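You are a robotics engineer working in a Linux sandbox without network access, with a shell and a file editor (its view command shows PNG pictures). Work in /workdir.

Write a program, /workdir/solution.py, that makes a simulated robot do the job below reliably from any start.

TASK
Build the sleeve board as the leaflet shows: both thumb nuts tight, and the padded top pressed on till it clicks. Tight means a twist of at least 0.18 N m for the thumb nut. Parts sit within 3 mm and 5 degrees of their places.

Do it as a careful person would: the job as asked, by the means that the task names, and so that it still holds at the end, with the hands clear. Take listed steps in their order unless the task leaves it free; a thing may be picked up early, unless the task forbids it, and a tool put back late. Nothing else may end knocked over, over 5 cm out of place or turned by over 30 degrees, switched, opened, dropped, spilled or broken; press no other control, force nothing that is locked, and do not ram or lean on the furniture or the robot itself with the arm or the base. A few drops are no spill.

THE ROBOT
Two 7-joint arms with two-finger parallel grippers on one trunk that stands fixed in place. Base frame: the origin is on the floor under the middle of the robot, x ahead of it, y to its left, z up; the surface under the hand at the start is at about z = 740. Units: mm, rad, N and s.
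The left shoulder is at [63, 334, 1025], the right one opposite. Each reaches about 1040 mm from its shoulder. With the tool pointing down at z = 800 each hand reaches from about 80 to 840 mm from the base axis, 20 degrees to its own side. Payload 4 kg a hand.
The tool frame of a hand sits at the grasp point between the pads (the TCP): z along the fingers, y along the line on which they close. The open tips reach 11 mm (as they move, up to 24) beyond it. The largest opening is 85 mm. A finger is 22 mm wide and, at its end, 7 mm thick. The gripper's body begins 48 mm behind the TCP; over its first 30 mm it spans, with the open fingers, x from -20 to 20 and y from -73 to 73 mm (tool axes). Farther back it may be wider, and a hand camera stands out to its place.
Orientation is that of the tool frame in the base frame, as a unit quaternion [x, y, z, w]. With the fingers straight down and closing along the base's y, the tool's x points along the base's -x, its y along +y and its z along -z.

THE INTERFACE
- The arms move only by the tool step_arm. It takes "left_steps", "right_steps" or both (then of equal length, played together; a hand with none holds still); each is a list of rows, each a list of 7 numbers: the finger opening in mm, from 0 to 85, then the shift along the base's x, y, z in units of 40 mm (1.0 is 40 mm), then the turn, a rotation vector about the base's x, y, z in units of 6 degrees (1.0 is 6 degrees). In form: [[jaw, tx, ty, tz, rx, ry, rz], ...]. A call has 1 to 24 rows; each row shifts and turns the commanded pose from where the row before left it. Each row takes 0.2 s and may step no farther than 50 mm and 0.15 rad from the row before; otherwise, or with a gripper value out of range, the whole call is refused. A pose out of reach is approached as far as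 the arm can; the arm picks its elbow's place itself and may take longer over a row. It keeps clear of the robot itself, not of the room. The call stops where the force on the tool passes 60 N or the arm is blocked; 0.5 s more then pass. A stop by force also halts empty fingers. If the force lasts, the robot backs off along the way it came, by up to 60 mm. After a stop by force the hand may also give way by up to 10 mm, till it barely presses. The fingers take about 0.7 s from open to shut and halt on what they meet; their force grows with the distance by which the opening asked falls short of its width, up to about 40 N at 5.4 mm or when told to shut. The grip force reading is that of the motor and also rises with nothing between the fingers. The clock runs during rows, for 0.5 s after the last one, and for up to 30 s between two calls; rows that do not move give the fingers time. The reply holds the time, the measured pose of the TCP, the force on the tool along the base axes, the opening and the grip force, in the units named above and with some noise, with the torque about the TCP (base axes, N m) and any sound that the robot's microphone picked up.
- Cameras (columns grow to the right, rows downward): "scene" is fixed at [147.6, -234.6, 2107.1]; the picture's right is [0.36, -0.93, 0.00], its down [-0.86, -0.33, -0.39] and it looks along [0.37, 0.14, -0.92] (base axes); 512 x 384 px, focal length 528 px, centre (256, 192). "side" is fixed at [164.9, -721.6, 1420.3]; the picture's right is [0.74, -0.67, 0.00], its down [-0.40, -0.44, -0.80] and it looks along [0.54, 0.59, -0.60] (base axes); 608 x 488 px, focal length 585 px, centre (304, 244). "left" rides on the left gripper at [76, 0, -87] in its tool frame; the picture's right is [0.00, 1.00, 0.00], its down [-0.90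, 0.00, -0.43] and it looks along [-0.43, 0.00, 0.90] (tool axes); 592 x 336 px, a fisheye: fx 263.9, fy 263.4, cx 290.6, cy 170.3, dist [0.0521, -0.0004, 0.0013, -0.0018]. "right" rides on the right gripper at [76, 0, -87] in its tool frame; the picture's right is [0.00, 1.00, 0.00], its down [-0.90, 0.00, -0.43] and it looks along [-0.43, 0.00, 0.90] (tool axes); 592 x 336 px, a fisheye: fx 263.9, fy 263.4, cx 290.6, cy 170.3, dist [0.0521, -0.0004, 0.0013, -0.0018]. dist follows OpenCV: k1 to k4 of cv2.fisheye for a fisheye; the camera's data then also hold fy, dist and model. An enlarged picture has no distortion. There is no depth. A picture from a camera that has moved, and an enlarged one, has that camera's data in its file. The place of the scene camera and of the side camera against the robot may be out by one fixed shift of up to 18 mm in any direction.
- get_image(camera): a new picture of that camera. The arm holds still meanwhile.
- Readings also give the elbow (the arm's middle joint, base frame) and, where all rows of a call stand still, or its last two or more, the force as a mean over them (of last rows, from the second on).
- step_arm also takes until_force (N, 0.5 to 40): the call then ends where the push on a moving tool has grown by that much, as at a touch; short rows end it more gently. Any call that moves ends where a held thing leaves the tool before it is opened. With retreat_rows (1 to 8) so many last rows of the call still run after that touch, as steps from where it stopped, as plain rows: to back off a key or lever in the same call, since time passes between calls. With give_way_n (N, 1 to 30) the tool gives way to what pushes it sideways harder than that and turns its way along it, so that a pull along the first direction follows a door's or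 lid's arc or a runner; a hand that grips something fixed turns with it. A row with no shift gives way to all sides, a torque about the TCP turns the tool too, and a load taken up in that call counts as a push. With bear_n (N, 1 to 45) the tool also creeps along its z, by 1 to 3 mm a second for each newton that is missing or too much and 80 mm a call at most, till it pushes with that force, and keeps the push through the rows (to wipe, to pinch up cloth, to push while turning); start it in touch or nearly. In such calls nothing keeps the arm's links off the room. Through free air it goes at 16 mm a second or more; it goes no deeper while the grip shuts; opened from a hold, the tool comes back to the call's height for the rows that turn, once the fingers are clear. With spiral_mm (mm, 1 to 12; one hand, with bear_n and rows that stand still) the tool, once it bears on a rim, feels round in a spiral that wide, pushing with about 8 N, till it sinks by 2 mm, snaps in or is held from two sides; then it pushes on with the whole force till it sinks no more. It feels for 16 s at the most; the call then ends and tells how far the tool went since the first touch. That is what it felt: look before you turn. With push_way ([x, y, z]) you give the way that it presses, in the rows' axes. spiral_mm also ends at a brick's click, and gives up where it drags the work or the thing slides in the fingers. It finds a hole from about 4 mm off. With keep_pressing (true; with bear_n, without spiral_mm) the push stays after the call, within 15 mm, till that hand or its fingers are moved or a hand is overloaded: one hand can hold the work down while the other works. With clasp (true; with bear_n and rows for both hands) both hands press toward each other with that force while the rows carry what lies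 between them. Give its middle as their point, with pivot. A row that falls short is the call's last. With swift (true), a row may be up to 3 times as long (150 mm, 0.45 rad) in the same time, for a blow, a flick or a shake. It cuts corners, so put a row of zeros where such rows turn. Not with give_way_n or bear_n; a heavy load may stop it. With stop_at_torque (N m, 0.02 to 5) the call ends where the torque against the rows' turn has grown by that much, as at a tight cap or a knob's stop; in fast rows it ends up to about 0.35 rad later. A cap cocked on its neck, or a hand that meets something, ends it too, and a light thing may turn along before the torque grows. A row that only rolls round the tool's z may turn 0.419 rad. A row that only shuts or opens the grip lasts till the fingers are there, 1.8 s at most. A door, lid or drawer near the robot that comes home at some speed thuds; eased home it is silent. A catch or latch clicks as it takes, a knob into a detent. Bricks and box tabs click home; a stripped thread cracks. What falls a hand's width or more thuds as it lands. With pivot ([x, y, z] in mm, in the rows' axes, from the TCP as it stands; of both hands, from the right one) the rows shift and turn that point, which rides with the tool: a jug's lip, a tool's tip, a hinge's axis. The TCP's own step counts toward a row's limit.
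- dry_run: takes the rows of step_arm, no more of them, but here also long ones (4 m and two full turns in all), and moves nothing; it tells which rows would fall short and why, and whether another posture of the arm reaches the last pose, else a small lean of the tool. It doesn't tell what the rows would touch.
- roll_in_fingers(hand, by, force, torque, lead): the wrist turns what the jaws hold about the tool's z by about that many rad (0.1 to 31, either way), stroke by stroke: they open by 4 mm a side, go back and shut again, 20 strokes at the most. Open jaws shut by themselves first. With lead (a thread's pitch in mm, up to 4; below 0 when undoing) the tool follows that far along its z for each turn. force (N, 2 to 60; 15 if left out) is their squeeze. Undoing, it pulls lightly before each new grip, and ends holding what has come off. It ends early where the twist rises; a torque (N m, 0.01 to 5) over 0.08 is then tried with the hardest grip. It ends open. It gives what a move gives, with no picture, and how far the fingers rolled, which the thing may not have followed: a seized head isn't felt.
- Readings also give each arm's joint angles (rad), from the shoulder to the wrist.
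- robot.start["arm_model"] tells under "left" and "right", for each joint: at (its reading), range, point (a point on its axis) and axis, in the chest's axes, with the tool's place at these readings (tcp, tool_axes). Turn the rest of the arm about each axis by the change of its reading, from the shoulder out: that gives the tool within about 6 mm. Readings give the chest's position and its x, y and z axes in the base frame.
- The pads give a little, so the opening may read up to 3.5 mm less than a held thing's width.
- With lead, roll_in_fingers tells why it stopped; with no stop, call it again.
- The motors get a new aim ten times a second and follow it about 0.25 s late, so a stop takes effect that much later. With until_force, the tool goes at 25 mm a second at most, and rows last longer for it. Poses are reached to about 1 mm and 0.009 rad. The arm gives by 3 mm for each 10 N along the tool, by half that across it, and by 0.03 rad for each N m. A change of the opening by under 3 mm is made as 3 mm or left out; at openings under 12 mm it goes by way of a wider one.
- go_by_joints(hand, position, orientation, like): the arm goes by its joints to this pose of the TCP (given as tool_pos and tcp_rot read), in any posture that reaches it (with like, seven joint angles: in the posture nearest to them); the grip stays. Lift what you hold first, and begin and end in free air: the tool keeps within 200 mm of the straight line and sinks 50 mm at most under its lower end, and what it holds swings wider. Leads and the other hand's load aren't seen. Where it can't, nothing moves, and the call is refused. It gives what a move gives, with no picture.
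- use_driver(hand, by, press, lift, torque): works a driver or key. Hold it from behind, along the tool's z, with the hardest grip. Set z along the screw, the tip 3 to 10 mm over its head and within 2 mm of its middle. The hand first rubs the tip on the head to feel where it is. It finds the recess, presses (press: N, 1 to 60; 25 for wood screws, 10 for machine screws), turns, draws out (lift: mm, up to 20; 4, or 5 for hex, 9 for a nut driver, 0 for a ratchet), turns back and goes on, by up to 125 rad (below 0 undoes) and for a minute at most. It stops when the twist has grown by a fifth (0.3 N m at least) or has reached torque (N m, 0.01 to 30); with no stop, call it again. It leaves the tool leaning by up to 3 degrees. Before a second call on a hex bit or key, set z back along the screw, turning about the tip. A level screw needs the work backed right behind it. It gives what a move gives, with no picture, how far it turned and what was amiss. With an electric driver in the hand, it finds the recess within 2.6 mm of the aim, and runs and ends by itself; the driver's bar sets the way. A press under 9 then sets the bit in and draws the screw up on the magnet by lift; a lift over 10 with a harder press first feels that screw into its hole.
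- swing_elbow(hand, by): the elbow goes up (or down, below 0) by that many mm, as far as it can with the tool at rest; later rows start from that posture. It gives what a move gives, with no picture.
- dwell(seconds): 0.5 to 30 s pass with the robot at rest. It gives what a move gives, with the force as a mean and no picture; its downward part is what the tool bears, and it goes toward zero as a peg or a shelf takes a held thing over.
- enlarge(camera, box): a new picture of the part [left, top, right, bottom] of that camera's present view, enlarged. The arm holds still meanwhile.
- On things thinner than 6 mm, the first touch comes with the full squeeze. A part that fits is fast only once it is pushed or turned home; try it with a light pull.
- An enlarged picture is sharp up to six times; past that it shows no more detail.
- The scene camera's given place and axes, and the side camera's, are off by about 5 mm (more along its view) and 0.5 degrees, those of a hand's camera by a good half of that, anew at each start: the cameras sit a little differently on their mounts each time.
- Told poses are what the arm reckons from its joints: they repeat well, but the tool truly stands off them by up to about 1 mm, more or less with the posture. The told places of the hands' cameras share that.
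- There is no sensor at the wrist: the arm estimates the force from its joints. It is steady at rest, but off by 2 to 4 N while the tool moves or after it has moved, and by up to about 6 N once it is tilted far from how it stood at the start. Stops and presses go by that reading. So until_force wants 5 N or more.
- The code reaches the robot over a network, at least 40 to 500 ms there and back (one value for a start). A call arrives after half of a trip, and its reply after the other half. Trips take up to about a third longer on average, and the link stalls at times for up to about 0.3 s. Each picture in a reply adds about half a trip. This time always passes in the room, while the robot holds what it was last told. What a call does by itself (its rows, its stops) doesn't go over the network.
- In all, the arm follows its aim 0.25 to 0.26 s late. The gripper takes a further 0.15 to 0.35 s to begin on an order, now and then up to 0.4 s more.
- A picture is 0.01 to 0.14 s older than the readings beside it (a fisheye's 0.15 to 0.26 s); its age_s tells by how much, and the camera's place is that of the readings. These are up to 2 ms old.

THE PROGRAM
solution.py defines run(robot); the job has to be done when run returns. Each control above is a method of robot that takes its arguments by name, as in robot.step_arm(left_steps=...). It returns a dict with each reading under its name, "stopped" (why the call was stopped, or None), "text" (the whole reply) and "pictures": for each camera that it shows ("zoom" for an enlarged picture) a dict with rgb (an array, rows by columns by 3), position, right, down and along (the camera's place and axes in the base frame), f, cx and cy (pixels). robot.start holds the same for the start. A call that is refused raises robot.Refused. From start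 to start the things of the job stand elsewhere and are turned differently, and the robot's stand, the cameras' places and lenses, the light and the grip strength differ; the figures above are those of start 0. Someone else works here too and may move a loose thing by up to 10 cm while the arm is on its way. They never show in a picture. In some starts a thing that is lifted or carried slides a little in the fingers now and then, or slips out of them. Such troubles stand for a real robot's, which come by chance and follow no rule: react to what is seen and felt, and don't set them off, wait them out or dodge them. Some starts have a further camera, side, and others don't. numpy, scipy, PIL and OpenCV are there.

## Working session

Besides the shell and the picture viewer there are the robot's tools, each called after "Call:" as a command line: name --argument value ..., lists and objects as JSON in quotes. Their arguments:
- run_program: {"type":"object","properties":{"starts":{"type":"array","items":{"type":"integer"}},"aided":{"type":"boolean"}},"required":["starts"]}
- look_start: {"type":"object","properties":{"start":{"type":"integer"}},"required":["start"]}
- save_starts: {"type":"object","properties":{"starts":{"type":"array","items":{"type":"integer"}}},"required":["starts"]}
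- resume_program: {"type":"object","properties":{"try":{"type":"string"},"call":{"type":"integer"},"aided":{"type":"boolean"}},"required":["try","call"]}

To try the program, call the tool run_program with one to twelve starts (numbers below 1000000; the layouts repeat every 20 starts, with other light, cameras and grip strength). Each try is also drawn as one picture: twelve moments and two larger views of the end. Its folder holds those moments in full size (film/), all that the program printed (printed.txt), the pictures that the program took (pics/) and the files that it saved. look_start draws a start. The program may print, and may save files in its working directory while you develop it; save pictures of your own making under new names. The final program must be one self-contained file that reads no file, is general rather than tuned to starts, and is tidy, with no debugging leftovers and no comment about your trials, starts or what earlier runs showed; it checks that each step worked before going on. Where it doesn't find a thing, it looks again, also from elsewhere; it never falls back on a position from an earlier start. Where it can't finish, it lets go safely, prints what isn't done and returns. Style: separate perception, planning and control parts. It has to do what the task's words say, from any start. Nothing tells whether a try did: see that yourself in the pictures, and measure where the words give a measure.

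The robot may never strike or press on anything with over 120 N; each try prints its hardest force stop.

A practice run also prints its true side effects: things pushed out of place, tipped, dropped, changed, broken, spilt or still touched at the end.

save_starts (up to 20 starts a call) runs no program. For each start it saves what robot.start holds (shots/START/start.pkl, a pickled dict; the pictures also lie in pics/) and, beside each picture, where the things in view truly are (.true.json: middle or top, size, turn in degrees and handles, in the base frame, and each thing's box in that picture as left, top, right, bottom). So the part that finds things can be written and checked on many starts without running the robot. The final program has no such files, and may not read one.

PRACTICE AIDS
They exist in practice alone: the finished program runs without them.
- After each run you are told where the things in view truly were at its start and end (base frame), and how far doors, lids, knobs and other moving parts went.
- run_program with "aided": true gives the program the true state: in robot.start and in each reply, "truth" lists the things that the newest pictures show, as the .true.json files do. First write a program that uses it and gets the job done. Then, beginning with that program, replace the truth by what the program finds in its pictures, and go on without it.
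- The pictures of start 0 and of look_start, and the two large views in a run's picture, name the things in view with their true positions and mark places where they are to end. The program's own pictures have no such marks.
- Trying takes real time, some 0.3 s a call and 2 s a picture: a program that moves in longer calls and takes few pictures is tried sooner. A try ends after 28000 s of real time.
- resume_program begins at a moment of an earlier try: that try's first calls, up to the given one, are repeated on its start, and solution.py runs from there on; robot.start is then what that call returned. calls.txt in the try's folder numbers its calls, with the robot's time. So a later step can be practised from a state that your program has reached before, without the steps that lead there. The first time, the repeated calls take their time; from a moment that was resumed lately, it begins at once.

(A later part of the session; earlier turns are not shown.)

```bash
cd /workdir && cat src/d_plan.py src/e_hand.py
```

```text
# ======================================================================================
# Planning
# ======================================================================================

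# A hand's pose is that of its grasp point, with z up the hand and y along the closing line.
# The hand's camera then sits on the side of -x and looks down towards +x.
TOOL_IN_HAND = np.diag([-1.0, 1.0, -1.0])
WRIST_HEIGHT = 309.5
REACH = 728.0
MOST_LEAN = 0.38                                                    # of a hand, for the sake of reach
MOST_TILT = 0.5                                                     # of a load that can still be set in place
STIFFNESS = 2.5                                                     # N for each mm of push, at the most
DRAG_RADIUS = 130.0                                                 # of the base's friction on the table
REST_PLACE = np.array([350.0, 560.0, 1000.0])                       # of the left hand; the right mirrors it
WAIT_PLACE = np.array([540.0, 430.0, 960.0])                        # the same, with something in the fingers
SPARE_PLACE = np.array([430.0, 330.0, TABLE_Z])                     # round here the left hand can lie flat
REST_JOINTS = np.array([-0.67, 0.2, 0.0, 1.85, 0.0, 1.1, 0.0])      # elbow up, no joint near its end


def fingertip_depth(opening):
    """How far the fingertips reach below the grasp point."""
    return np.interp(opening, [0, 24, 36, 60, 80, 85], [24.2, 23.9, 23.0, 19.1, 12.8, 11.0])


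def gripper_boxes(opening):
    """The (low, high) corners of boxes that hold the gripper, in the hand's frame."""
    pad = opening / 2
    side = [([-12, pad - 0.3, -fingertip_depth(opening) - 0.5], [12, pad + 9, 18]),
            ([-16, pad + 3, 8], [16, 75, 48]), ([-21, 0.5 * pad, 26], [21, 75, 48])]
    boxes = [(np.array(low, float), np.array(high, float)) for low, high in side]
    boxes += [(low * [1, -1, 1], high * [1, -1, 1]) for low, high in boxes]
    return boxes + [(np.array([-22.0, -75, 52]), np.array([22.0, 75, 130]))]


def hand_pose(at, yaw, lean=0.0):
    """A positive lean tips the wrist towards the hand's x."""
    return Pose(at, turn(yaw * UP) @ turn([0, lean, 0]))


def hand_yaw(pose):
    return np.arctan2(-pose.axes[0, 1], pose.axes[1, 1])


def squared(held):
    """A part's pose in the hand after the shutting pads have centred it and lined it up."""
    return Pose(held.at * [1, 0, 1], turn([0, np.arctan2(held.axes[0, 2], held.axes[2, 2]), 0]))


class Reach:
    """What one arm can reach, and which way its hand is best turned."""

    def __init__(self, shoulder):
        self.shoulder = np.array(shoulder, float)

    def heading(self, point):
        return np.arctan2(point[1] - self.shoulder[1], point[0] - self.shoulder[0])

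    def easy_yaw(self, point):
        """The yaw that leaves the last joint in the middle of its range."""
        return self.heading(point) - np.pi

    def excess(self, pose):
        """By how much the pose lies out of reach; below zero within it."""
        return np.linalg.norm(pose.point(WRIST_HEIGHT * UP) - self.shoulder) - REACH

    def nearest(self, pose):
        """The pose, drawn level towards the shoulder till it is in reach."""
        offset = pose.point(WRIST_HEIGHT * UP) - self.shoulder
        over = np.hypot(*offset[:2]) - np.sqrt(max(REACH ** 2 - offset[2] ** 2, 0))
        return pose.shifted(-max(over, 0) * direction(self.heading(self.shoulder + offset)))

    def ceiling(self, pose):
        """The greatest height to which the pose can rise straight up."""
        offset = pose.point(WRIST_HEIGHT * UP) - self.shoulder
        return pose.at[2] - offset[2] + np.sqrt(max(REACH ** 2 - offset[:2] @ offset[:2], 0))

    def way_up(self, pose, z):
        """Poses that lead from this one to the height z, straight up for as long as the arm can."""
        straight = pose.at_height(max(min(z, self.ceiling(pose)), pose.at[2]))
        return [straight, self.nearest(straight.at_height(z))] if straight.at[2] < z else [straight]

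    def survey_pose(self, point, z=1050.0, ahead=40.0):
        """A pose from which the hand's camera has the table round this point in view."""
        yaw = self.easy_yaw(point) + np.copysign(np.pi / 2, self.shoulder[1])
        return self.nearest(hand_pose(np.r_[point[:2], z] - ahead * direction(yaw), yaw))

    def grip(self, centre, yaw, tips_z, width, wanted_lean=0.0):
        """The hand's pose round `centre`, with the nearest lean that leaves it room to lift."""
        sense = np.sign(np.cos(yaw - self.easy_yaw(centre)))
        for lean in wanted_lean + sense * np.arange(0.0, MOST_LEAN, np.radians(1.0)):
            axis = hand_pose(centre, yaw, lean).axes[:, 2]
            z = tips_z + fingertip_depth(width) * np.cos(lean) + 11 * abs(np.sin(lean))
            pose = hand_pose(centre + axis * (z - centre[2]) / axis[2], yaw, lean)
            if self.ceiling(pose) > z + 45:
                return pose
        return None

    def carrying_yaw(self, top, held):
        """A yaw at which the hand can hold a round part upright with its top at this point."""
        yaws = self.easy_yaw(top) + np.radians([0, 90, -90, 150, -150])
        return min(yaws, key=lambda yaw: max(self.excess(Pose.level(top, yaw) @ held.inverse()), 0))


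def obstacles(base, arm_is_on, loose):
    """Points on the work so far and on the (shape, pose) parts that lie loose."""
    rings = [(POST, z) for z in np.arange(POST_Z, BASE_Z, -15.0)] + [(NUT if arm_is_on else BOLT, BOLT_Z)]
    points = [base.point(np.insert(BASE.outline, 2, 0.0, axis=1))]
    points += [base.along(x, z) + ring(shape.radius, 0, 16)[0] for x in BOLTS_ON_BASE for shape, z in rings]
    if arm_is_on:
        points += [seat_on(base, ARM).point(np.insert(ARM.outline, 2, z, axis=1)) for z in (0.0, -ARM.height)]
    return np.vstack(points + [pose.point(ring(shape.radius, 0, 16)[0]) for shape, pose in loose])


def run_in(grip):
    """The pose from which a hand that lies flat slides in along its fingers, as it must under the arm."""
    return grip @ Pose(60.0 * UP) if grip.tilt > MOST_TILT else grip


def clashes(grip, opening, points):
    """How often the gripper, its wrist or its camera meets one of the points on its way down to this grip."""
    boxes = gripper_boxes(opening) + [([-40, -40, 85], [40, 40, 250]), ([-96, -20, 68], [-22, 20, 130])]
    way = [run_in(grip).shifted(z * UP) for z in np.arange(15.0, BOLT_Z - TABLE_Z, 15.0)] + [grip]
    local = np.vstack([pose.local(points) for pose in way])
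    return sum(((local - first) * (local - second) < 0).all(1).sum() for first, second in boxes)


def grip_on_round(reach, shape, part, yaw, lean):
    """The hand's pose for such a grip on a small part, or None if it cannot be had."""
    if isinstance(shape, Toppled):
        towards_camera = -np.sign(np.cos(yaw - part.yaw))       # this end will be its top
        centre = part.point(0.2 * shape.length * towards_camera * AHEAD)
        grip = reach.grip(centre, yaw, centre[2] - 13.0, 2 * shape.radius, lean)
        return grip if grip is not None and (grip.inverse() @ part).axes[0, 2] > -0.1 else None
    depth, to_corner = {POST: (24.0, 0.0), WASHER: (6.0, 8.0), NUT: (5.7, 4.0)}[shape]
    centre = part.point(-min(shape.height / 2, 6.0) * UP)
    centre -= to_corner * np.sign(lean) * direction(yaw)        # leaning fingertips reach lowest with one corner
    return reach.grip(centre, yaw, centre[2] - depth, 2 * shape.radius, lean)


def plan_round_grips(reach, shape, part, in_the_way):
    """The grips on a small part that keep best clear of these points, the easiest first."""
    easy = reach.easy_yaw(part.at)
    if isinstance(shape, Toppled) or part.tilt > 0.1:
        line = part.yaw if isinstance(shape, Toppled) else np.arctan2(part.axes[1, 2], part.axes[0, 2])
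        spins = sorted((spin for spin in wrap(line - easy + np.array([0, np.pi])) if abs(spin) < 3.0), key=abs)
    else:
        spins = np.pi / 8 * np.array([0, 4, 2, -2, 1, -3, 3, -1, -4, 6, -6, 5, -5, 7, -7])
    grips = [grip_on_round(reach, shape, part, easy + spin, lean)
             for lean in (0.0, -0.3, 0.3, -0.6, 0.6) for spin in spins]
    grips = [(grip, clashes(grip, 2 * shape.radius + 15.0, in_the_way)) for grip in grips if grip is not None]
    fewest = min((count for _, count in grips), default=0)
    return [grip for grip, count in sorted(grips, key=lambda entry: entry[1]) if count <= 4 * fewest]


def plan_setting_aside(reach, shape, held, room):
    """The pose at which a small part that sits askew is let go to settle upright. None if there is no room."""
    spots = level_grid(SPARE_PLACE, (50, 70), 10.0).reshape(-1, 3)
    spot = spots[room(spots).argmax()]
    safe = 0.4 * np.arctan2(2 * shape.radius, shape.height)
    slant = np.clip(np.arctan2(held.axes[0, 2], held.axes[2, 2]), -safe, safe)
    foot = hand_pose(spot + shape.radius * abs(np.sin(slant)) * UP, reach.easy_yaw(spot) + 0.9, slant)
    return foot @ Pose(shape.height * UP) if room(spot) > 35.0 else None


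def is_workable(base, left, right, margin=0.0):
    """Whether the left hand reaches both bolts and the right one can lay boards on this base."""
    over_bolts = [Pose(base.along(x, CLEAR_Z + 62)) for x in BOLTS_ON_BASE]
    over_middle = Pose(base.along(BOLTS_ON_BASE[0], CLEAR_Z + 32))
    return (max(left.excess(pose) for pose in over_bolts) < -2 - margin
            and right.excess(over_middle) < -25 - margin
            and abs(wrap(base.yaw - right.heading(base.at))) > 0.33 + 0.008 * margin)


def trail(base, bolt_x, shift, twist, steps=8):
    """The poses of the base as it is drawn by one bolt and trails behind that like a cart.

    The fingers' friction on the bolt adds `twist`, in rad for each mm.
    """
    lever = bolt_x + DRAG_RADIUS ** 2 / bolt_x
    poses = [base]
    for _ in range(steps):
        yaw = poses[-1].yaw + (poses[-1].axes[:, 1] @ shift / lever + twist * np.linalg.norm(shift)) / steps
        poses.append(Pose.level(poses[-1].along(bolt_x, BASE_Z) + shift / steps - bolt_x * direction(yaw), yaw))
    return poses[1:]


def plan_base_move(base, room, left, right):
    """The shortest pull that makes the base workable and touches nothing: a bolt and the base's poses."""
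    outline = np.c_[BASE.outline[::2], np.zeros(len(BASE.outline[::2]))]
    needed = np.minimum(room(base.point(outline)) - 3, 20)
    shifts = level_grid([-80, 0, 0], (160, 160), 10.0).reshape(-1, 3)
    for shift, k, twist in itertools.product(sorted(shifts, key=np.linalg.norm), (0, 1), (0, -0.002, 0.002)):
        poses = trail(base, BOLTS_ON_BASE[k], shift, twist)
        if is_workable(poses[-1], left, right, margin=10.0) and all(
                (room(pose.point(outline)) >= needed).all() for pose in poses):
            return k, poses
    return None


def seat_on(base, shape):
    """Where the arm or the padded top belongs on this base."""
    return base.shifted((BOLTS_ON_BASE[0] - BOLT_HOLES[0]) * base.axes[:, 0]).at_height(SEATED_Z[shape])


def base_under(board):
    return Pose.level(board.along(BOLT_HOLES[0] - BOLTS_ON_BASE[0], BASE_Z), board.yaw)


def base_with_bolt_at(base, k, point):
    """The base with its bolt k brought to this point and the other one moved as little as can be."""
    bolts = [base.along(x, BASE_Z) for x in BOLTS_ON_BASE]
    bolts[k] = np.r_[point[:2], BASE_Z]
    turned = pose_through(bolts, BOLTS_ON_BASE, BASE_Z)
    return turned.shifted(bolts[k] - turned.along(BOLTS_ON_BASE[k], BASE_Z))


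def entry_height(shape):
    """The height of a part's top face as it begins to go on."""
    return TOP_Z + PEG_LENGTH if shape is TOP else BOLT_Z + shape.height


def resting_height(shape):
    """The height to which a part's top face sinks by its own weight."""
    return SEATED_Z[shape] + {NUT: 6.0, TOP: 2.5}.get(shape, 0.0)


def lies_over(part, seat):
    return np.linalg.norm((part.at - seat.at)[:2]) < 7.0 and abs(wrap(part.yaw - seat.yaw)) < 0.06


def has_entered(shape, part):
    """Whether a part is far enough on, at both of its ends, to find its seat when let go."""
    stations, depth = {POST: ((-8, 8), 30.0), WASHER: ((-5, 5), 2.0), NUT: ((-5, 5), 4.0),
                       ARM: (BOLT_HOLES, 5.0), TOP: (PEG_HOLES, 3.5)}[shape]
    return part.point(np.outer(stations, [1, 0, 0]))[:, 2].max() < entry_height(shape) - depth


# ======================================================================================
# Control
# ======================================================================================

SNUG_TWIST = 0.08       # N m; a nut that takes this has reached its washer
FULL_TWIST = 0.45       # as the wrist reads it; the nut keeps a good deal less
PROOF_TWIST = 0.3


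class Trouble(Exception):
    """A step went wrong in a way that another attempt may mend."""


class Hand:
    """One arm with its gripper and camera."""

    def __init__(self, robot, side):
        self.robot, self.side = robot, side
        self.reading = robot.start
        self.reach = Reach(self._shoulder())
        self.aim = self.pose
        self.jaw = min(self.width, 85.0)
        self.parked = False
        self.load, self.held = None, None       # the shape in the fingers, and its pose in the hand
        self.source = None                      # the hand's pose where it took the load
        self.lost_at = None                     # where the last load slipped out
        self.sounds = ""
        first = robot.start["pictures"][side]
        self.lens = {key: value for key, value in first.items() if key != "rgb"}
        self.picture_size = first["rgb"].shape[1::-1]
        self.camera_in_hand = self.pose.inverse() @ View(first).told
        self.mount = None
        self.table_colour = None

    def _shoulder(self):
        start = self.robot.start
        joints = np.array(start["arm_model"][self.side]["point"], float)
        chest = Pose(start["chest position"], np.transpose(start["chest axes"]))
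        return chest.point([joints[0, 0], joints[0, 1], joints[1, 2]])

    # ----- readings

    @property
    def pose(self):
        axes = Rotation.from_quat(self.reading[self.side + "_tcp_rot"]).as_matrix()
        return Pose(self.reading[self.side + "_tool_pos"], axes @ TOOL_IN_HAND)

    @property
    def width(self):
        return self.reading[self.side + "_width"]

    @property
    def push(self):
        """The force with which the hand bears down."""
        return self.reading[self.side + "_ft_force"][2]

    @property
    def part(self):
        """The pose of what the hand holds."""
        return self.pose @ self.held

    @property
    def clear_z(self):
        """The height at which the hand and its load pass over everything."""
        below = 0.0 if self.load is None else self.load.height + PEG_LENGTH * (self.load is TOP) - self.held.at[2]
        return CLEAR_Z + max(below, fingertip_depth(0))

    def _wound_yaw(self):
        """The hand's yaw, counted so that it tells how far the last joint is wound."""
        model = self.robot.start["arm_model"][self.side]
        sense = -np.sign(np.dot(model["axis"][6], model["tool_axes"][2]))
        rough = self.reach.easy_yaw(self.pose.at) + sense * self.reading[self.side + "_joint angles"][6]
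        return rough + wrap(hand_yaw(self.aim) - rough)

    # ----- motion

    def _rows(self, goals, speed):
        """Rows from the aim through the goals, turning the way that the wrist allows."""
        rows, wound = [], self._wound_yaw()
        for goal in goals:
            easy, start = self.reach.easy_yaw(goal.at), self.aim
            spin = easy + wrap(hand_yaw(goal) - easy) - wound
            if abs(wrap(spin)) < 0.2:
                spin = wrap(spin)
            wound += spin
            rest = turn_between(start.axes, turn(-spin * UP) @ goal.axes)
            count = max(np.linalg.norm(goal.at - start.at) / speed, (abs(spin) + np.linalg.norm(rest)) / 0.14)
            count = max(int(np.ceil(count)), 1)
            shares = np.ones(count) if count < 3 else np.r_[0.5, np.ones(count - 1), 0.5]
            for share in np.cumsum(shares) / count:
                aim = Pose(start.at + share * (goal.at - start.at),
                           turn(share * spin * UP) @ turn(share * rest) @ start.axes)
                rows.append(self._row(aim.at - self.aim.at, turn_between(self.aim.axes, aim.axes)))
                self.aim = aim
        return rows

    def _row(self, shift=np.zeros(3), rotation=np.zeros(3)):
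        return [float(v) for v in (self.jaw, *(shift / 40.0), *(np.degrees(rotation) / 6.0))]

    def _take(self, reply):
        """Notes a reply, and raises Trouble if the load has left the fingers."""
        self.reading, self.parked = reply, False
        self.sounds += str(reply.get("heard", ""))
        if reply["stopped"]:
            self.aim = self.pose
        if self.load is not None and (self.width < 18 or "left the tool" in str(reply["stopped"])):
            lost, self.load, self.lost_at = self.load, None, self.pose.at
            raise Trouble(f"the {lost.name} slipped out of the fingers")
        return reply["stopped"]

    def play(self, rows, **options):
        """Runs the rows. Returns why they were stopped, or None."""
        for first in range(0, len(rows), 24):
            reply = self.robot.step_arm(**{self.side + "_steps": rows[first:first + 24]}, **options)
            if reply["stopped"]:
                break
        return self._take(reply)

    def move(self, *goals, speed=35.0, settle=False):
        """Goes through the goals in free air; `speed` is in mm a row."""
        for way in (goals, goals[-1:]):
            stopped = self.play(self._rows(way, speed) + [self._row()] * (2 if settle else 0))
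            if stopped:
                raise Trouble(f"the {self.side} hand was stopped: {stopped}")
            if np.linalg.norm(self.pose.at - self.aim.at) < 4.0:
                return
            self.aim = self.pose
        raise Trouble(f"the {self.side} hand fell short")

    def rise(self, z):
        if self.aim.at[2] < z - 2.0:
            self.move(*self.reach.way_up(self.aim, z), speed=25.0)

    def travel(self, goal, jaw=None):
        """Goes to a goal that lies in free air, over everything on the way, and comes to rest."""
        self.rise(self.clear_z)
        if jaw is not None:
            self.jaw = jaw
        above = self.reach.way_up(goal, self.clear_z)[::-1] if goal.at[2] < self.clear_z else []
        self.move(*above, goal, settle=True)

    def hover(self, point, jaw, spin=0.0):
        """Goes over a point, as near as it can."""
        yaw = self.reach.easy_yaw(point) + spin
        self.travel(self.reach.nearest(hand_pose(np.r_[point[:2], self.clear_z], yaw)), jaw)

    def park(self):
        """Goes out of the way, and unwinds the arm there if it is in an awkward posture."""
        if self.parked:
            return
        at = (WAIT_PLACE if self.load else REST_PLACE) * [1, np.sign(self.reach.shoulder[1]), 1]
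        rest = hand_pose(at, self.reach.easy_yaw(at))
        self.rise(self.clear_z)
        self.play(self._rows([rest], 40.0))
        joints = np.array(self.reading[self.side + "_joint angles"])
        if not self.load and (np.abs(joints - REST_JOINTS) > [1.0, 0.25, 1.0, 0.3, 0.4, 0.3, 0.6]).any():
            quaternion = Rotation.from_matrix(rest.axes @ TOOL_IN_HAND).as_quat()
            with suppress(self.robot.Refused):
                self._take(self.robot.go_by_joints(hand=self.side, position=at.tolist(),
                                                   orientation=quaternion.tolist(), like=REST_JOINTS.tolist()))
        self.aim = self.pose
        if np.linalg.norm(self.pose.at - at) > 60.0:
            raise Trouble(f"the {self.side} hand does not get out of the way")
        self.parked = True

    def close_in(self, goal):
        """Comes down on the goal in stages, each of which mends the error that the last one left."""
        self.move(goal.shifted(7.0 * UP), settle=True)
        for height in (3.0, 0.0):
            self.aim = self.pose
            self.move(goal.shifted(height * UP), settle=True)

    def feel(self, *goals, force=7.0, speed=5.0):
        """Goes through the goals till something pushes back with `force`. Tells whether it did."""
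        return bool(self.play(self._rows(goals, speed), until_force=force))

    def wiggle(self):
        """Circles a little under a light push, so that a load that has caught on a rim slips in."""
        shares = np.linspace(0, 1, 18)[1:]
        self.feel(*(self.aim.shifted(2.0 * (share < 1) * direction(4 * np.pi * share) - 4.0 * share ** 0.5 * UP)
                    for share in shares), force=14.0)
        self.aim = self.pose

    def descend(self, goal, slack=3.0, via=None):
        """Lowers the hand to the goal, or till it touches something within `slack` above that."""
        self.aim = self.pose
        way = self.reach.way_up(via or goal, self.aim.at[2])[::-1]
        self.move(way[0])
        if self.feel(*way[1:], via or goal, goal) and self.pose.at[2] > goal.at[2] + slack:
            raise Trouble(f"the {self.side} hand met something on its way down")

    def bear_down(self, force):
        """Builds up this push on what the hand touches, and eases off. Returns the height reached."""
        start = self.aim
        for _ in range(8):
            if self.push > force - 2.5 or self.pose.at[2] < start.at[2] - 35.0:
                break
            if self.play(self._rows([self.aim.shifted((self.push - force) / STIFFNESS * UP)], 3.0)):
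                break
        lowest = self.pose.at[2]
        self.move(start.shifted(3.0 * UP), speed=10.0)
        return lowest

    def roll(self, angle, squeeze, torque):
        """Screws what lies between the fingers in or out. Tells whether the torque was reached."""
        stopped = self._take(self.robot.roll_in_fingers(
            hand=self.side, by=angle, force=squeeze, torque=torque, lead=float(np.copysign(PITCH, angle))))
        self.aim, self.jaw = self.pose, self.width
        if self.width < 10:
            raise Trouble("nothing lies between the fingers")
        return "twist" in str(stopped)

    # ----- the gripper

    def set_jaw(self, opening):
        self.jaw = opening
        self.play([self._row()])

    def grip(self, shape, pose, width):
        """Shuts the fingers on the part at this pose, and checks by their width that they have it."""
        opening = self.jaw
        self.set_jaw(0.0)
        if not width - 4.0 < self.width < width + 2.5:
            self.set_jaw(opening)
            raise Trouble(f"the fingers did not shut on the {shape.name}")
        self.load, self.held = shape, squared(self.pose.inverse() @ pose)
        self.source, self.lost_at = self.pose, None

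    def release(self):
        self.load = None
        self.set_jaw(min(self.width + 15.0, 85.0))

    def put_back(self):
        """Sets the load down where it came from."""
        if self.load is not None:
            self.travel(self.reach.way_up(self.source, self.clear_z)[-1])
            self.descend(self.source.shifted(-3.0 * UP), slack=np.inf)
            self.release()

    # ----- pictures

    def _view(self, picture):
        blockers = [(self.pose, *box) for box in gripper_boxes(self.width)]
        return View(picture, self.mount, self.table_colour, blockers)

    def overview(self):
        view = self._view(self.robot.get_image(camera=self.side)["pictures"][self.side])
        view.hues(view.camera.point(UP))
        self.table_colour = view.table_colour
        return view

    def close_up(self, points, margin):
        """An enlarged picture that holds these points, with `margin` mm round them."""
        camera = self.pose @ self.camera_in_hand
        whole = View(dict(self.lens, rgb=np.zeros((1, 1, 3)), position=camera.at, right=camera.axes[:, 0],
                          down=camera.axes[:, 1], along=camera.axes[:, 2]), self.mount)
        points = np.atleast_2d(points)
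        pixels = np.clip(whole.project(points), 0, self.picture_size)
        pad = margin * np.array([[whole.scale(point)] for point in points])
        low, high = (pixels - pad).min(0), (pixels + pad).max(0)
        middle, half = (low + high) / 2, np.maximum((high - low) / 2, 45)
        box = np.clip([middle - half, middle + half], 0, self.picture_size).ravel()
        reply = self.robot.enlarge(camera=self.side, box=[int(v) for v in box])
        return self._view(reply["pictures"]["zoom"])

    def calibrate(self, marks, z):
        """Finds how the camera sits by looking at the (shape, top) marks from five places."""
        tops = np.array([top for _, top in marks])
        middle, quarter = tops.mean(0), np.copysign(np.pi / 2, self.reach.shoulder[1])
        sightings = []
        for spin, aside, rise in ((quarter, 0, 40), (0, 100, 110), (0, -100, 60), (0, 0, 0), (-quarter, 0, 0)):
            pose = hand_pose(np.r_[middle[:2], z + rise], self.reach.easy_yaw(middle) + spin)
            self.travel(self.reach.nearest(pose.shifted(aside * pose.axes[:, 1])), jaw=85.0)
            view = self.close_up(tops, 28.0)
            for number, (shape, top) in enumerate(marks):
                found, quality = measure_upright(view, shape, top, 13.0, 3.0)
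                if quality > GOOD_FIT:
                    sightings.append((view.told, number, view.camera.local(found.at)))
        counts = np.bincount([number for _, number, _ in sightings], minlength=len(marks))
        if np.sum(counts >= 4) < 2:
            raise Trouble(f"the {self.side} camera lost sight of its marks")
        mount, places, misses = solve_mount(sightings, tops[:, 2])
        if np.median(misses) > 0.6:
            raise Trouble(f"the {self.side} camera's views of its marks disagree")
        self.mount = mount
        return [(shape, Pose(place)) for (shape, _), place, count in zip(marks, places, counts) if count]
```

```bash
cd /workdir && cat src/f_job.py; cat my/build.sh my/x_rec.py my/x_mix.py
```

```text
class Job:
    """The steps of the leaflet. The left hand sets the small parts and the right one the boards."""

    ATTEMPTS = 12           # for each step
    NUDGES = ((0, 0), (0, 0), (1, 0), (-1, 0), (0, 1), (0, -1))     # ways to shift what is tried anew
    STATIONS = ((640, 350), (560, 60), (380, 420), (360, 40), (560, -200))    # from which the table is searched
    GRIP_X = 13.0           # the boards balance here

    def __init__(self, robot):
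        self.robot = robot
        self.left, self.right = Hand(robot, "left"), Hand(robot, "right")
        self.base = None        # its pose, with x towards the outer bolt
        self.arm_is_on = False
        self.loose = []         # the (shape, pose) of the small parts last seen lying loose
        self.failures = 0       # of the present step
        self.offers = 0         # how often its part has been lowered on to its place
        self.misgrips = 0       # how many grips on it have failed in a row

    def steps(self):
        bolts = list(enumerate(("middle", "outer")))
        return ([("finding the small parts", self.survey), ("finding the base", self.prepare_base)]
                + [(f"the post on the {name} bolt", partial(self.fit_round, POST, k)) for k, name in bolts]
                + [("setting up the right camera", self.calibrate_right), ("the arm", partial(self.fit_board, ARM)),
                   ("pushing the arm down", self.push_arm_down)]
                + [(f"the washer on the {name} bolt", partial(self.fit_round, WASHER, k)) for k, name in bolts]
                + [step for k, name in bolts for step in (
                    (f"the nut on the {name} bolt", partial(self.fit_round, NUT, k)),
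                    (f"tightening the nut on the {name} bolt", partial(self.tighten, k)))]
                + [("the padded top", partial(self.fit_board, TOP)), ("pressing the top home", self.press_top_home)])

    def build(self):
        """Does the steps in their order. Returns the names of those that are not done."""
        steps = self.steps()
        for number, (name, step) in enumerate(steps):
            self.failures = self.offers = self.misgrips = 0
            while not self.attempt(name, step):
                self.failures += 1
                if self.failures == self.ATTEMPTS:
                    return [name for name, _ in steps[number:]]
        return []

    def attempt(self, name, step):
        try:
            step()
            return True
        except (Trouble, self.robot.Refused) as trouble:
            print(f"{name}: {trouble}")
            for hand in (self.left, self.right):
                hand.aim = hand.pose
            return False

    def leave(self):
        for hand in (self.left, self.right):
            for name, action in (("emptying", hand.put_back), ("clearing", hand.park)):
                any(self.attempt(f"{name} the {hand.side} hand", action) for _ in range(3))

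    def use(self, hand):
        """The hand, with the other one out of its way."""
        (self.right if hand is self.left else self.left).park()
        return hand

    def nudge(self, count):
        return np.array(self.NUDGES[count % len(self.NUDGES)], float)

    def bolt(self, k):
        return self.base.along(BOLTS_ON_BASE[k], BOLT_Z)

    def scene(self):
        self.left.park()
        self.right.park()
        return View(self.robot.get_image(camera="scene")["pictures"]["scene"])

    # ----- finding things

    def survey(self):
        hand = self.use(self.left)
        hand.park()
        for station in ([640, 350], [600, 150], [600, 520]):
            self.look_for_small_parts(hand, station)
            if len(self.loose) >= 4:
                marks = [(shape, pose.at_height(LYING_Z[shape]).at) for shape, pose in self.loose]
                self.loose = hand.calibrate(marks, CLEAR_Z + 25)
                return
        raise Trouble("too few of them are in sight")

    def calibrate_right(self):
        if self.failures:
            self.find_base(self.use(self.left))
        marks = [(shape, self.base.along(x, z)) for shape, z in ((BOLT, BOLT_Z), (POST, POST_Z)) for x in BOLTS_ON_BASE]
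        self.use(self.right).calibrate(marks, CLEAR_Z + 35)

    def look_for_small_parts(self, hand, station):
        """Notes the upright parts that lie loose round this place. Returns the picture."""
        middle = np.r_[station[:2], TRAY_Z]
        hand.travel(hand.reach.survey_pose(middle, 1080.0), jaw=85.0)
        if hand.table_colour is None:
            hand.overview()
        view = hand.close_up(level_grid(middle, SURVEY_HALF, 50.0).reshape(-1, 3), 10.0)
        found = spot_small_parts(view, middle, seat_on(self.base, ARM) if self.arm_is_on else None)
        self.loose = ([part for part in found if self.base is None or not shows_on_bolt(view, self.base, part[1])]
                      + [part for part in self.loose if (np.abs(part[1].at - middle)[:2] > SURVEY_HALF).any()])
        return view

    def look_down_on(self, hand, place):
        hand.travel(hand.reach.survey_pose(place, ahead=0.0 if hand.load else 40.0), None if hand.load else 85.0)

    def picture_board(self, hand, guess):
        """A picture from above of the board near `guess`, and of what may stand on it."""
        if np.linalg.norm((guess.at - hand.pose.point([40, 0, 0]))[:2]) > 70:
            self.look_down_on(hand, guess.at)
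        return hand.close_up([guess.along(x, z) for x in (-185, 185) for z in (BASE_Z, ARM_Z)], 45.0)

    def spot_boards(self, hand, shape, z):
        """Yields rough poses of a board: where the scene camera has it, then from a look round."""
        guess, score = spot_board(self.scene(), shape, z, self.base)
        for place in [guess.at] * (score > 0.3) + [np.array([600.0, y, z]) for y in (0.0, -330.0, 330.0)]:
            self.look_down_on(hand, place)
            guess, score = spot_board(hand.overview(), shape, z, self.base)
            if score > 0.3:
                yield guess

    def find_base(self, hand):
        """Finds the base by the arm on it, or by its outline and the side on which the middle bolt stands."""
        for guess in self.spot_boards(hand, BASE, BASE_Z):
            view = self.picture_board(hand, guess)
            if self.arm_is_on:
                arm, quality = measure_mounted_arm(view, guess.at, seat_on(self.base, ARM))
                if quality > GOOD_FIT:
                    self.base = base_under(arm)
                    return
                continue
            outline, quality = measure_board(view, BASE, guess)
            if quality > GOOD_FIT:
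                view = hand.close_up(outline.along(0, BOLT_Z), 45.0)
                base, quality = best_fit((base, measure_upright(view, BOLT, base.along(BOLTS_ON_BASE[0], BOLT_Z), 4.0)[1])
                                         for base in (outline, outline.spun(np.pi)))
                if quality > GOOD_FIT:
                    self.base = base
                    return
        raise Trouble("the base is not in sight")

    def prepare_base(self):
        """Finds the base, and draws it nearer by a bolt if the hands need that."""
        hand = self.use(self.left)
        for _ in range(4):
            self.find_base(hand)
            if is_workable(self.base, self.left.reach, self.right.reach):
                return
            room = free_room(aligned(self.scene(), self.base), self.base)
            plan = plan_base_move(self.base, room, self.left.reach, self.right.reach)
            if plan is None:
                raise Trouble("there is no room to draw it within reach")
            self.draw_base(hand, *plan)
        raise Trouble("it does not come within reach")

    def draw_base(self, hand, k, poses):
        hand.hover(self.bolt(k), 30.0)
        tip, quality = measure_upright(hand.close_up(self.bolt(k), 20.0), BOLT, self.bolt(k), 6.0)
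        if quality < GOOD_FIT:
            raise Trouble("the base has been moved")
        grip = hand.reach.grip(tip.at - 45.0 * UP, hand.reach.easy_yaw(tip.at), BOLT_Z - 56.0, 2 * BOLT.radius)
        if grip is None:
            raise Trouble("its bolt stands out of reach")
        hand.descend(grip)
        hand.set_jaw(0.0)
        hand.feel(*(pose @ self.base.at_height(BASE_Z).inverse() @ grip for pose in poses), force=20.0)
        hand.set_jaw(30.0)

    # ----- what all parts share

    def measure_load(self, hand, also=(), slide=14.0):
        """Notes how the load now sits in the fingers. Returns the picture, or None if it sits badly."""
        shape, part = hand.load, hand.part
        if isinstance(shape, Board):
            view = hand.close_up(hand.pose.point([[-88, 0, 0], [67, 0, 0]]), 32.0)
        else:
            view = hand.close_up([part.at, part.point(-shape.height * UP), *also], shape.radius + 8)
        held, quality = measure_held(view, shape, hand.pose, hand.held, slide)
        if quality > 0.5:
            hand.held = held
        return view if quality > 0.5 and held.tilt < MOST_TILT else None

    def check_load(self, hand, also=()):
        """Measures the load, and sets it down for a new grip if it sits badly."""
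        return self.measure_load(hand, also) or self.give_up_grip(hand)

    def give_up_grip(self, hand):
        if isinstance(hand.load, Board):
            hand.put_back()
        else:
            self.set_aside(hand)
        raise Trouble("it sat askew in the fingers and was set down")

    def lower(self, hand, seat):
        """Lowers the load towards its seat till it meets something. Tells whether it has gone on."""
        offer = seat.shifted(seat.axes[:, :2] @ self.nudge(self.offers))
        self.offers += 1
        hand.close_in(offer.at_height(entry_height(hand.load) + 2.5) @ hand.held.inverse())
        lowest = offer.shifted(-2.0 * UP) @ hand.held.inverse()
        hand.feel(lowest, speed=3.0)
        for _ in range(2):
            if hand.part.at[2] > resting_height(hand.load) + 3.0:
                hand.wiggle()
                hand.feel(hand.aim.at_height(lowest.at[2]), speed=3.0)
        return self.is_on(hand)

    def is_on(self, hand):
        slide = 0.0 if hand.load is ARM else 14.0       # a bolt hides the hole that would tell it
        return self.measure_load(hand, slide=slide) is not None and has_entered(hand.load, hand.part)

    def press(self, shape, x, force):
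        """Presses on a board with the shut fingertips. Returns how far it then stands above its seat."""
        spot = seat_on(self.base, shape).point([x, 0, 0])
        hand = self.use(min((self.right, self.left), key=lambda h: max(h.reach.excess(Pose(spot + 45 * UP)), 0)))
        goal = hand.reach.grip(spot, hand.reach.easy_yaw(spot), spot[2], 0.0)
        if goal is None:
            raise Trouble(f"the {shape.name} lies out of reach")
        hand.travel(hand.reach.way_up(goal, hand.clear_z + 3.0)[-1], jaw=0.0)
        hand.descend(goal.shifted(-8.0 * UP), slack=np.inf)
        if hand.pose.at[2] < goal.at[2] - 5.0:
            raise Trouble(f"the {shape.name} is not under the fingers")
        if hand.pose.at[2] > goal.at[2] + 4.0:
            hand.wiggle()
        return hand.bear_down(force) - goal.at[2]

    # ----- posts, washers and nuts

    def recall(self, *shapes, besides=()):
        """Yields, and forgets, the loose parts of these shapes, but for those in the places of `besides`."""
        for part in [part for part in self.loose if part[0] in shapes]:
            if all(np.linalg.norm(part[1].at - other.at) > 15 for _, other in besides):
                self.loose.remove(part)
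                yield part

    def seek_round(self, hand, shape):
        """Yields (shape, pose) guesses at such a part. One that has slipped out comes first, as it may be in the way."""
        if hand.lost_at is None:
            yield from self.recall(shape)
        for station in [hand.lost_at] * (hand.lost_at is not None) + list(self.STATIONS):
            station, known = station[:2] + 90.0 * self.nudge(self.failures), self.loose
            view = self.look_for_small_parts(hand, station)
            yield from self.recall(shape, besides=known)
            if shape in TOPPLED:
                yield from spot_toppled_parts(view, station, TOPPLED[shape])
            yield from self.recall(shape)
        yield from self.recall(*LOOK_ALIKES.get(shape, ()))

    def find_round(self, hand, shape):
        """Finds such a part, upright or toppled, and measures it from near. Returns its shape and pose."""
        for kind, guess in self.seek_round(hand, shape):
            hand.hover(guess.at, 2 * shape.radius + 15, 1.2 * self.nudge(self.failures).sum())
            view = hand.close_up(guess.at, 15.0 + (45.0 if kind is TOPPLED[POST] else kind.radius))
            kind, part, quality = identify(view, kind, guess, measure_from_near)
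            if quality > 0.55 and not shows_on_bolt(view, self.base, part):
                if kind in (shape, TOPPLED.get(shape)):
                    return kind, part
                self.loose.append((kind, part))
        raise Trouble(f"no loose {shape.name} is in sight")

    def fetch_round(self, hand, shape, part):
        grips = plan_round_grips(hand.reach, shape, part, obstacles(self.base, self.arm_is_on, self.loose))
        if not grips:
            raise Trouble(f"the {shape.name} lies out of reach")
        grip = grips[self.misgrips % len(grips)]
        self.misgrips += 1
        self.loose.insert(0, (shape, part))
        hand.descend(grip, slack=7.0, via=run_in(grip))
        view = hand.close_up(part.at, 10.0 + (45.0 if shape is TOPPLED[POST] else shape.radius))
        part, quality = measure(view, shape, part, freedom(x=5, y=5, z=1, yaw=0.1 * isinstance(shape, Toppled)))
        if quality < 0.35:
            self.misgrips -= 1
            raise Trouble(f"the {shape.name} has been moved")
        hand.grip(shape, part, 2 * shape.radius)
        if isinstance(shape, Toppled):
            hand.load, hand.held = shape.upright, hand.held @ shape.top_face
        self.loose.pop(0)
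        self.misgrips = 0
        if run_in(grip) is not grip:
            hand.move(run_in(grip), speed=10.0)

    def set_aside(self, hand):
        """Sets the small part in the fingers upright on a free spot of the table."""
        shape = hand.load
        self.look_down_on(hand, SPARE_PLACE)
        pose = plan_setting_aside(hand.reach, shape, hand.held, free_room(hand.overview(), self.base))
        if pose is None:
            raise Trouble("there is no room to set it down")
        goal = pose @ hand.held.inverse()
        hand.travel(goal.shifted(40.0 * UP))
        hand.descend(goal.shifted(-10.0 * UP), slack=np.inf)
        hand.release()
        self.loose.insert(0, (shape, Pose(pose.point(-shape.height * UP)).at_height(TABLE_Z + shape.height)))
        hand.park()

    def sight_bolt(self, hand, k):
        """Holds the load beside the bolt and measures both. Returns the load's seat."""
        shape, guess = hand.load, self.bolt(k)
        top = guess + (shape.height + 10.0) * UP
        yaw = hand.reach.carrying_yaw(top, hand.held)
        hand.travel(hand.reach.nearest(Pose.level(top + 25.0 * direction(yaw), yaw) @ hand.held.inverse()))
        tip, quality = measure_upright(self.check_load(hand, [guess]), BOLT, guess, 16.0)
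        if quality < 0.7:
            self.find_base(hand)
            raise Trouble("the bolt was not in its place")
        self.base = base_with_bolt_at(self.base, k, tip.at)
        return Pose.level(tip.at, yaw).at_height(SEATED_Z[shape])

    def find_on_bolt(self, hand, shape, k):
        """Looks from up to three sides for such a part on the bolt. Returns its pose, or None."""
        for spin in (0.0, 1.2, -1.2):
            if spin > 0:
                self.find_base(hand)
            top = self.base.along(BOLTS_ON_BASE[k], SEATED_Z[shape] + 3.0 * (shape is NUT))
            hand.hover(top, 2 * shape.radius + 15, spin)
            part, quality = measure_upright(hand.close_up(top, shape.radius + 12), shape, top, 7.0, 3.0)
            if quality > 0.55:
                return part
        return None

    def fit_round(self, shape, k):
        hand = self.use(self.left)
        if hand.load is None:
            if self.failures and self.find_on_bolt(hand, shape, k):
                return
            self.fetch_round(hand, *self.find_round(hand, shape))
        if hand.held.tilt > MOST_TILT:
            self.give_up_grip(hand)
        if not self.lower(hand, self.sight_bolt(hand, k)):
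            raise Trouble("it did not go on")
        self.base = base_with_bolt_at(self.base, k, hand.part.at)
        hand.release()
        if not self.find_on_bolt(hand, shape, k):
            raise Trouble("it is not on the bolt")

    def tighten(self, k):
        """Runs the nut down with a light grip, then turns it home with the hardest."""
        hand = self.use(self.left)
        nut = self.find_on_bolt(hand, NUT, k)
        if nut is None:
            self.fit_round(NUT, k)
            raise Trouble("the nut had come off")
        z = nut.at[2] - NUT.height + 3.0 + fingertip_depth(2 * NUT.radius)
        hand.descend(hand_pose(np.r_[nut.at[:2], z], hand_yaw(hand.aim)))
        snug = any(hand.roll(31.0, 15, SNUG_TWIST) for _ in range(5))
        if snug:
            for _ in range(3):
                hand.roll(0.8, 60, FULL_TWIST)
        tight = snug and hand.roll(0.8, 60, PROOF_TWIST)
        self.base = base_with_bolt_at(self.base, k, hand.pose.at)
        nut = self.find_on_bolt(hand, NUT, k)
        if not tight or nut is None or nut.at[2] > NUT_Z + 2.5:
            raise Trouble("the nut is not tight on its washer")

    # ----- the arm and the padded top

    def find_board(self, hand, shape):
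        guesses = self.spot_boards(hand, shape, LYING_Z[shape])
        for guess in itertools.chain([seat_on(self.base, shape)] * bool(self.failures), guesses):
            pose, quality = measure_loose_board(self.picture_board(hand, guess), shape, guess)
            if quality > 0.5:
                return pose
        raise Trouble(f"the {shape.name} is not in sight")

    def fetch_board(self, hand, shape, part):
        width = shape.width_at(self.GRIP_X + 11.0)
        middle = part.point([self.GRIP_X, 0, -shape.height / 2])
        tips_z = middle[2] - shape.height / 2 - (10.0 if shape is ARM else 4.0)
        grip = hand.reach.grip(middle, part.yaw, max(tips_z, TABLE_Z + 1.0), width)
        if grip is None:
            raise Trouble(f"the {shape.name} lies out of reach")
        hand.travel(hand.reach.way_up(grip, max(hand.clear_z, grip.at[2] + 50.0))[-1], jaw=width + 17.0)
        view = hand.close_up(part.point([[-90, 0, 0], [150, 0, 0]]), 40.0)
        part, quality = refine(view, shape, part, freedom(x=2, y=2, z=1, yaw=0.01, axes=part.axes))
        if quality < 0.45:
            raise Trouble(f"the {shape.name} has been moved")
        hand.descend(grip, slack=12.0)
        hand.grip(shape, part, width)
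        hand.rise(hand.clear_z)
        back = max(hand.aim.at[0] - 590.0, 0.0)         # clear of the leaflet before it is swung round
        hand.move(hand.aim.shifted([-back, 0, 0]), settle=True)
        self.check_load(hand)

    def sight_seat(self, hand):
        """Holds the board beside its place and measures what it goes on. Returns its seat."""
        shape = hand.load
        mark, stations, z = (BOLT, BOLT_HOLES, BOLT_Z) if shape is ARM else (PEG_HOLE, PEG_HOLES, ARM_Z)
        seat = seat_on(self.base, shape)
        aside = -68.0 * np.sign(np.sin(hand.reach.heading(seat.at) - seat.yaw))
        fits = []
        for x in stations:
            pose = seat.shifted(seat.axes @ [x + 20.0, aside, 0]) @ hand.held.inverse()
            hand.travel(hand.reach.nearest(pose.at_height(hand.clear_z + 10.0)))
            fits.append(measure_upright(hand.close_up(seat.along(x, z), 22.0), mark, seat.along(x, z), 12.0))
        seat, quality = through_marks(fits, stations, SEATED_Z[shape], 2.0)
        if quality < 0.55:
            self.find_base(self.use(self.left))
            raise Trouble(f"the {mark.name}s were not in their places")
        self.base = base_under(seat)
        return seat

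    def fit_board(self, shape):
        hand = self.use(self.right)
        if hand.load is None:
            if not self.failures:
                self.find_base(hand)
            part = self.find_board(hand, shape)
            if lies_over(part, seat_on(self.base, shape)) and has_entered(shape, part):
                return
            self.fetch_board(hand, shape, part)
        seat = self.sight_seat(hand)
        hand.travel(seat.at_height(entry_height(shape) + 12.0) @ hand.held.inverse())
        self.check_load(hand)
        if not self.lower(hand, seat):
            raise Trouble("it did not go on")
        hand.release()

    def push_arm_down(self):
        """Presses beyond the bolts, which frees an arm that has jammed aslant, and then between them."""
        self.arm_is_on = True
        if self.failures:
            self.find_base(self.use(self.right))
            self.press(ARM, BOLT_HOLES[0] - 25.0, 14.0)
        self.press(ARM, BOLT_HOLES[1] + 25.0, 20.0)
        if self.press(ARM, np.mean(BOLT_HOLES), 14.0) > 2.2:
            raise Trouble("it sticks on the bolts")

    def press_top_home(self):
        for force in (32.0, 52.0):
            gaps = [self.press(TOP, x, force) for x in PEG_HOLES]
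            if "snap" in self.left.sounds + self.right.sounds and max(gaps) < 3.0:
                return
        raise Trouble("it did not click")


def run(robot):
    job = Job(robot)
    undone = job.build()
    job.leave()
    print("Not done: " + "; ".join(undone) + "." if undone else "The sleeve board is built.")
#!/bin/sh
# usage: build.sh [extra dev files]; "final" builds without tracing
cd /workdir
if [ "$1" = final ]; then cat src/[a-f]_*.py > solution.py; else cat src/[a-f]_*.py "$@" my/trace.py > solution.py; fi
python3 -c "import solution" && python3 -m pyflakes solution.py 2>/dev/null; rm -rf __pycache__

# ---- dev: force drops and let the job recover from them
def drop_on_way(hand, goal, frac, jaw):
    rows = hand._rows([goal], 35.0)
    k = int(frac * len(rows))
    for row in rows[k:]:
        row[0] = jaw
    hand.load = None; hand.jaw = jaw
    hand.play(rows[:k + 3] + [hand._row()] * 3)
    hand.aim = hand.pose; hand.lost_at = hand.pose.at
    raise Trouble("FORCED DROP")

_PLAN = {}
_sight_bolt, _sight_seat = Job.sight_bolt, Job.sight_seat
def _sb(job, hand, k):
    modes = _PLAN.get((hand.load, k), [])
    if modes:
        mode, rng, src = modes.pop(0), _PLAN["rng"], hand.pose
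        print("drop", hand.load.name, mode)
        if mode == "lift":
            drop_on_way(hand, hand.reach.nearest(src.shifted(140 * UP)), rng.uniform(0.0, 0.4), hand.width + 14)
        hand.rise(hand.clear_z)
        b = job.bolt(k)
        drop_on_way(hand, hand.reach.nearest(hand_pose(np.r_[b[:2], hand.clear_z], hand.reach.easy_yaw(b))), rng.uniform(0.05, 0.85), hand.width + 14)
    return _sight_bolt(job, hand, k)
def _ss(job, hand):
    modes = _PLAN.get(hand.load, [])
    if modes:
        modes.pop(0); print("drop", hand.load.name)
        goal = hand.reach.nearest((seat_on(job.base, hand.load) @ hand.held.inverse()).at_height(hand.clear_z + 5))
        drop_on_way(hand, goal, _PLAN["rng"].uniform(0.0, 0.6), 80.0)
    return _sight_seat(job, hand)
Job.sight_bolt, Job.sight_seat = _sb, _ss
_steps = Job.steps
def _st(job):
    s = job.robot.start
    _PLAN["rng"] = np.random.default_rng(int(s["left_tool_pos"][0] * 10 + s["right_tool_pos"][0] * 10))
    _PLAN.update(_DROPS)
    return [x for x in _steps(job) if _KEEP(x[0])]
Job.steps = _st
Job.ATTEMPTS = 6
def _build(job):
    global _DROPS, _KEEP
    t = job.robot.start["truth"]; t = t["things"] if isinstance(t, dict) else t
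    c = [x["centre"] for x in t if x["name"] == "sleeve board base"][0]
    if any(abs(c[0] - x) + abs(c[1] - y) < 4 for x, y in _SMALL):
        _DROPS = {(WASHER, 0): ["lift"], (WASHER, 1): ["carry"], (NUT, 0): ["carry"], (NUT, 1): ["lift", "carry"]}
        _KEEP = lambda name: "tighten" not in name and "top" not in name
    else:
        _DROPS = {ARM: ["carry"], TOP: ["carry"]}
        _KEEP = lambda name: "nut" not in name and "washer" not in name
    for name, step in job.steps():
        job.failures = job.offers = job.misgrips = 0
        while not job.attempt(name, step):
            job.failures += 1
            if job.failures == 7:
                print("GAVE UP", name)
                if "arm" in name: return []
                break
    return []
Job.build = _build
_SMALL = [(585, -83), (644, -27), (631, -24), (582, -16)]
```

```bash
cd /workdir && ls runs 2>/dev/null | tail -15; ls | head -60; cat my/show2.py my/tr.sh; cat my/sub.py
```

```text
016_start2114
017_start2101
017_start2103
017_start2108
017_start2110
017_start2116
017_start2117
018_start2103
018_start2104
018_start2106
018_start2108
018_start2109
018_start2112
018_start2113
018_start2116
my
pics
runs
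shots
solution.py
src
src_009
src_012
src_013
src_014
src_015pre
start0
exec(open('my/dev.py').read())
# usage: show2.py size cols run:call,call ...
size=int(sys.argv[1]); cols=int(sys.argv[2]); T=[]
for a in sys.argv[3:]:
    r,c=a.split(':'); log={e['n']:e for e in pickle.load(open(glob.glob(f'runs/{r}*/log.pkl')[0],'rb'))}
    for n in c.split(','):
        e=log[int(n)]; im=cv2.imdecode(e['pic']['rgb'],1)[...,::-1].copy(); s=size/max(im.shape[:2]); im=cv2.resize(im,None,fx=s,fy=s,interpolation=cv2.INTER_AREA)
        cv2.putText(im,f"{r} #{e['n']} {e['tag']}",(3,14),0,0.45,(0,255,255),1); T.append(im)
montage(T,cols,'my/a.png')
#!/bin/sh
# tr.sh RUN from to : compact trace between call numbers
awk -v a=$2 -v b=$3 '{ if (match($0,/^  #[0-9]+/)) n=substr($0,4,RLENGTH-3)+0; if (n>=a && n<=b) print }' runs/$1/trace.txt | sed -E 's/ \([0-9]+s\)//; s/r\[0\. 0\. 0\.\] //; s/ +/ /g; s/stopped in row ([0-9]+) \((left|right) hand\)://; s/, /,/g; s/ Tz[-0-9.]+//; s/ step / /' | cut -c1-${4:-170}
def sub(p,*pairs):
    s=open(p).read()
    for a,b in pairs:
        assert s.count(a)==1,(p,a,s.count(a))
        s=s.replace(a,b)
    open(p,'w').write(s)
def between(p,a,b,new):
    s=open(p).read(); i=s.index(a); j=s.index(b,i); open(p,'w').write(s[:i]+new+s[j:])
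```

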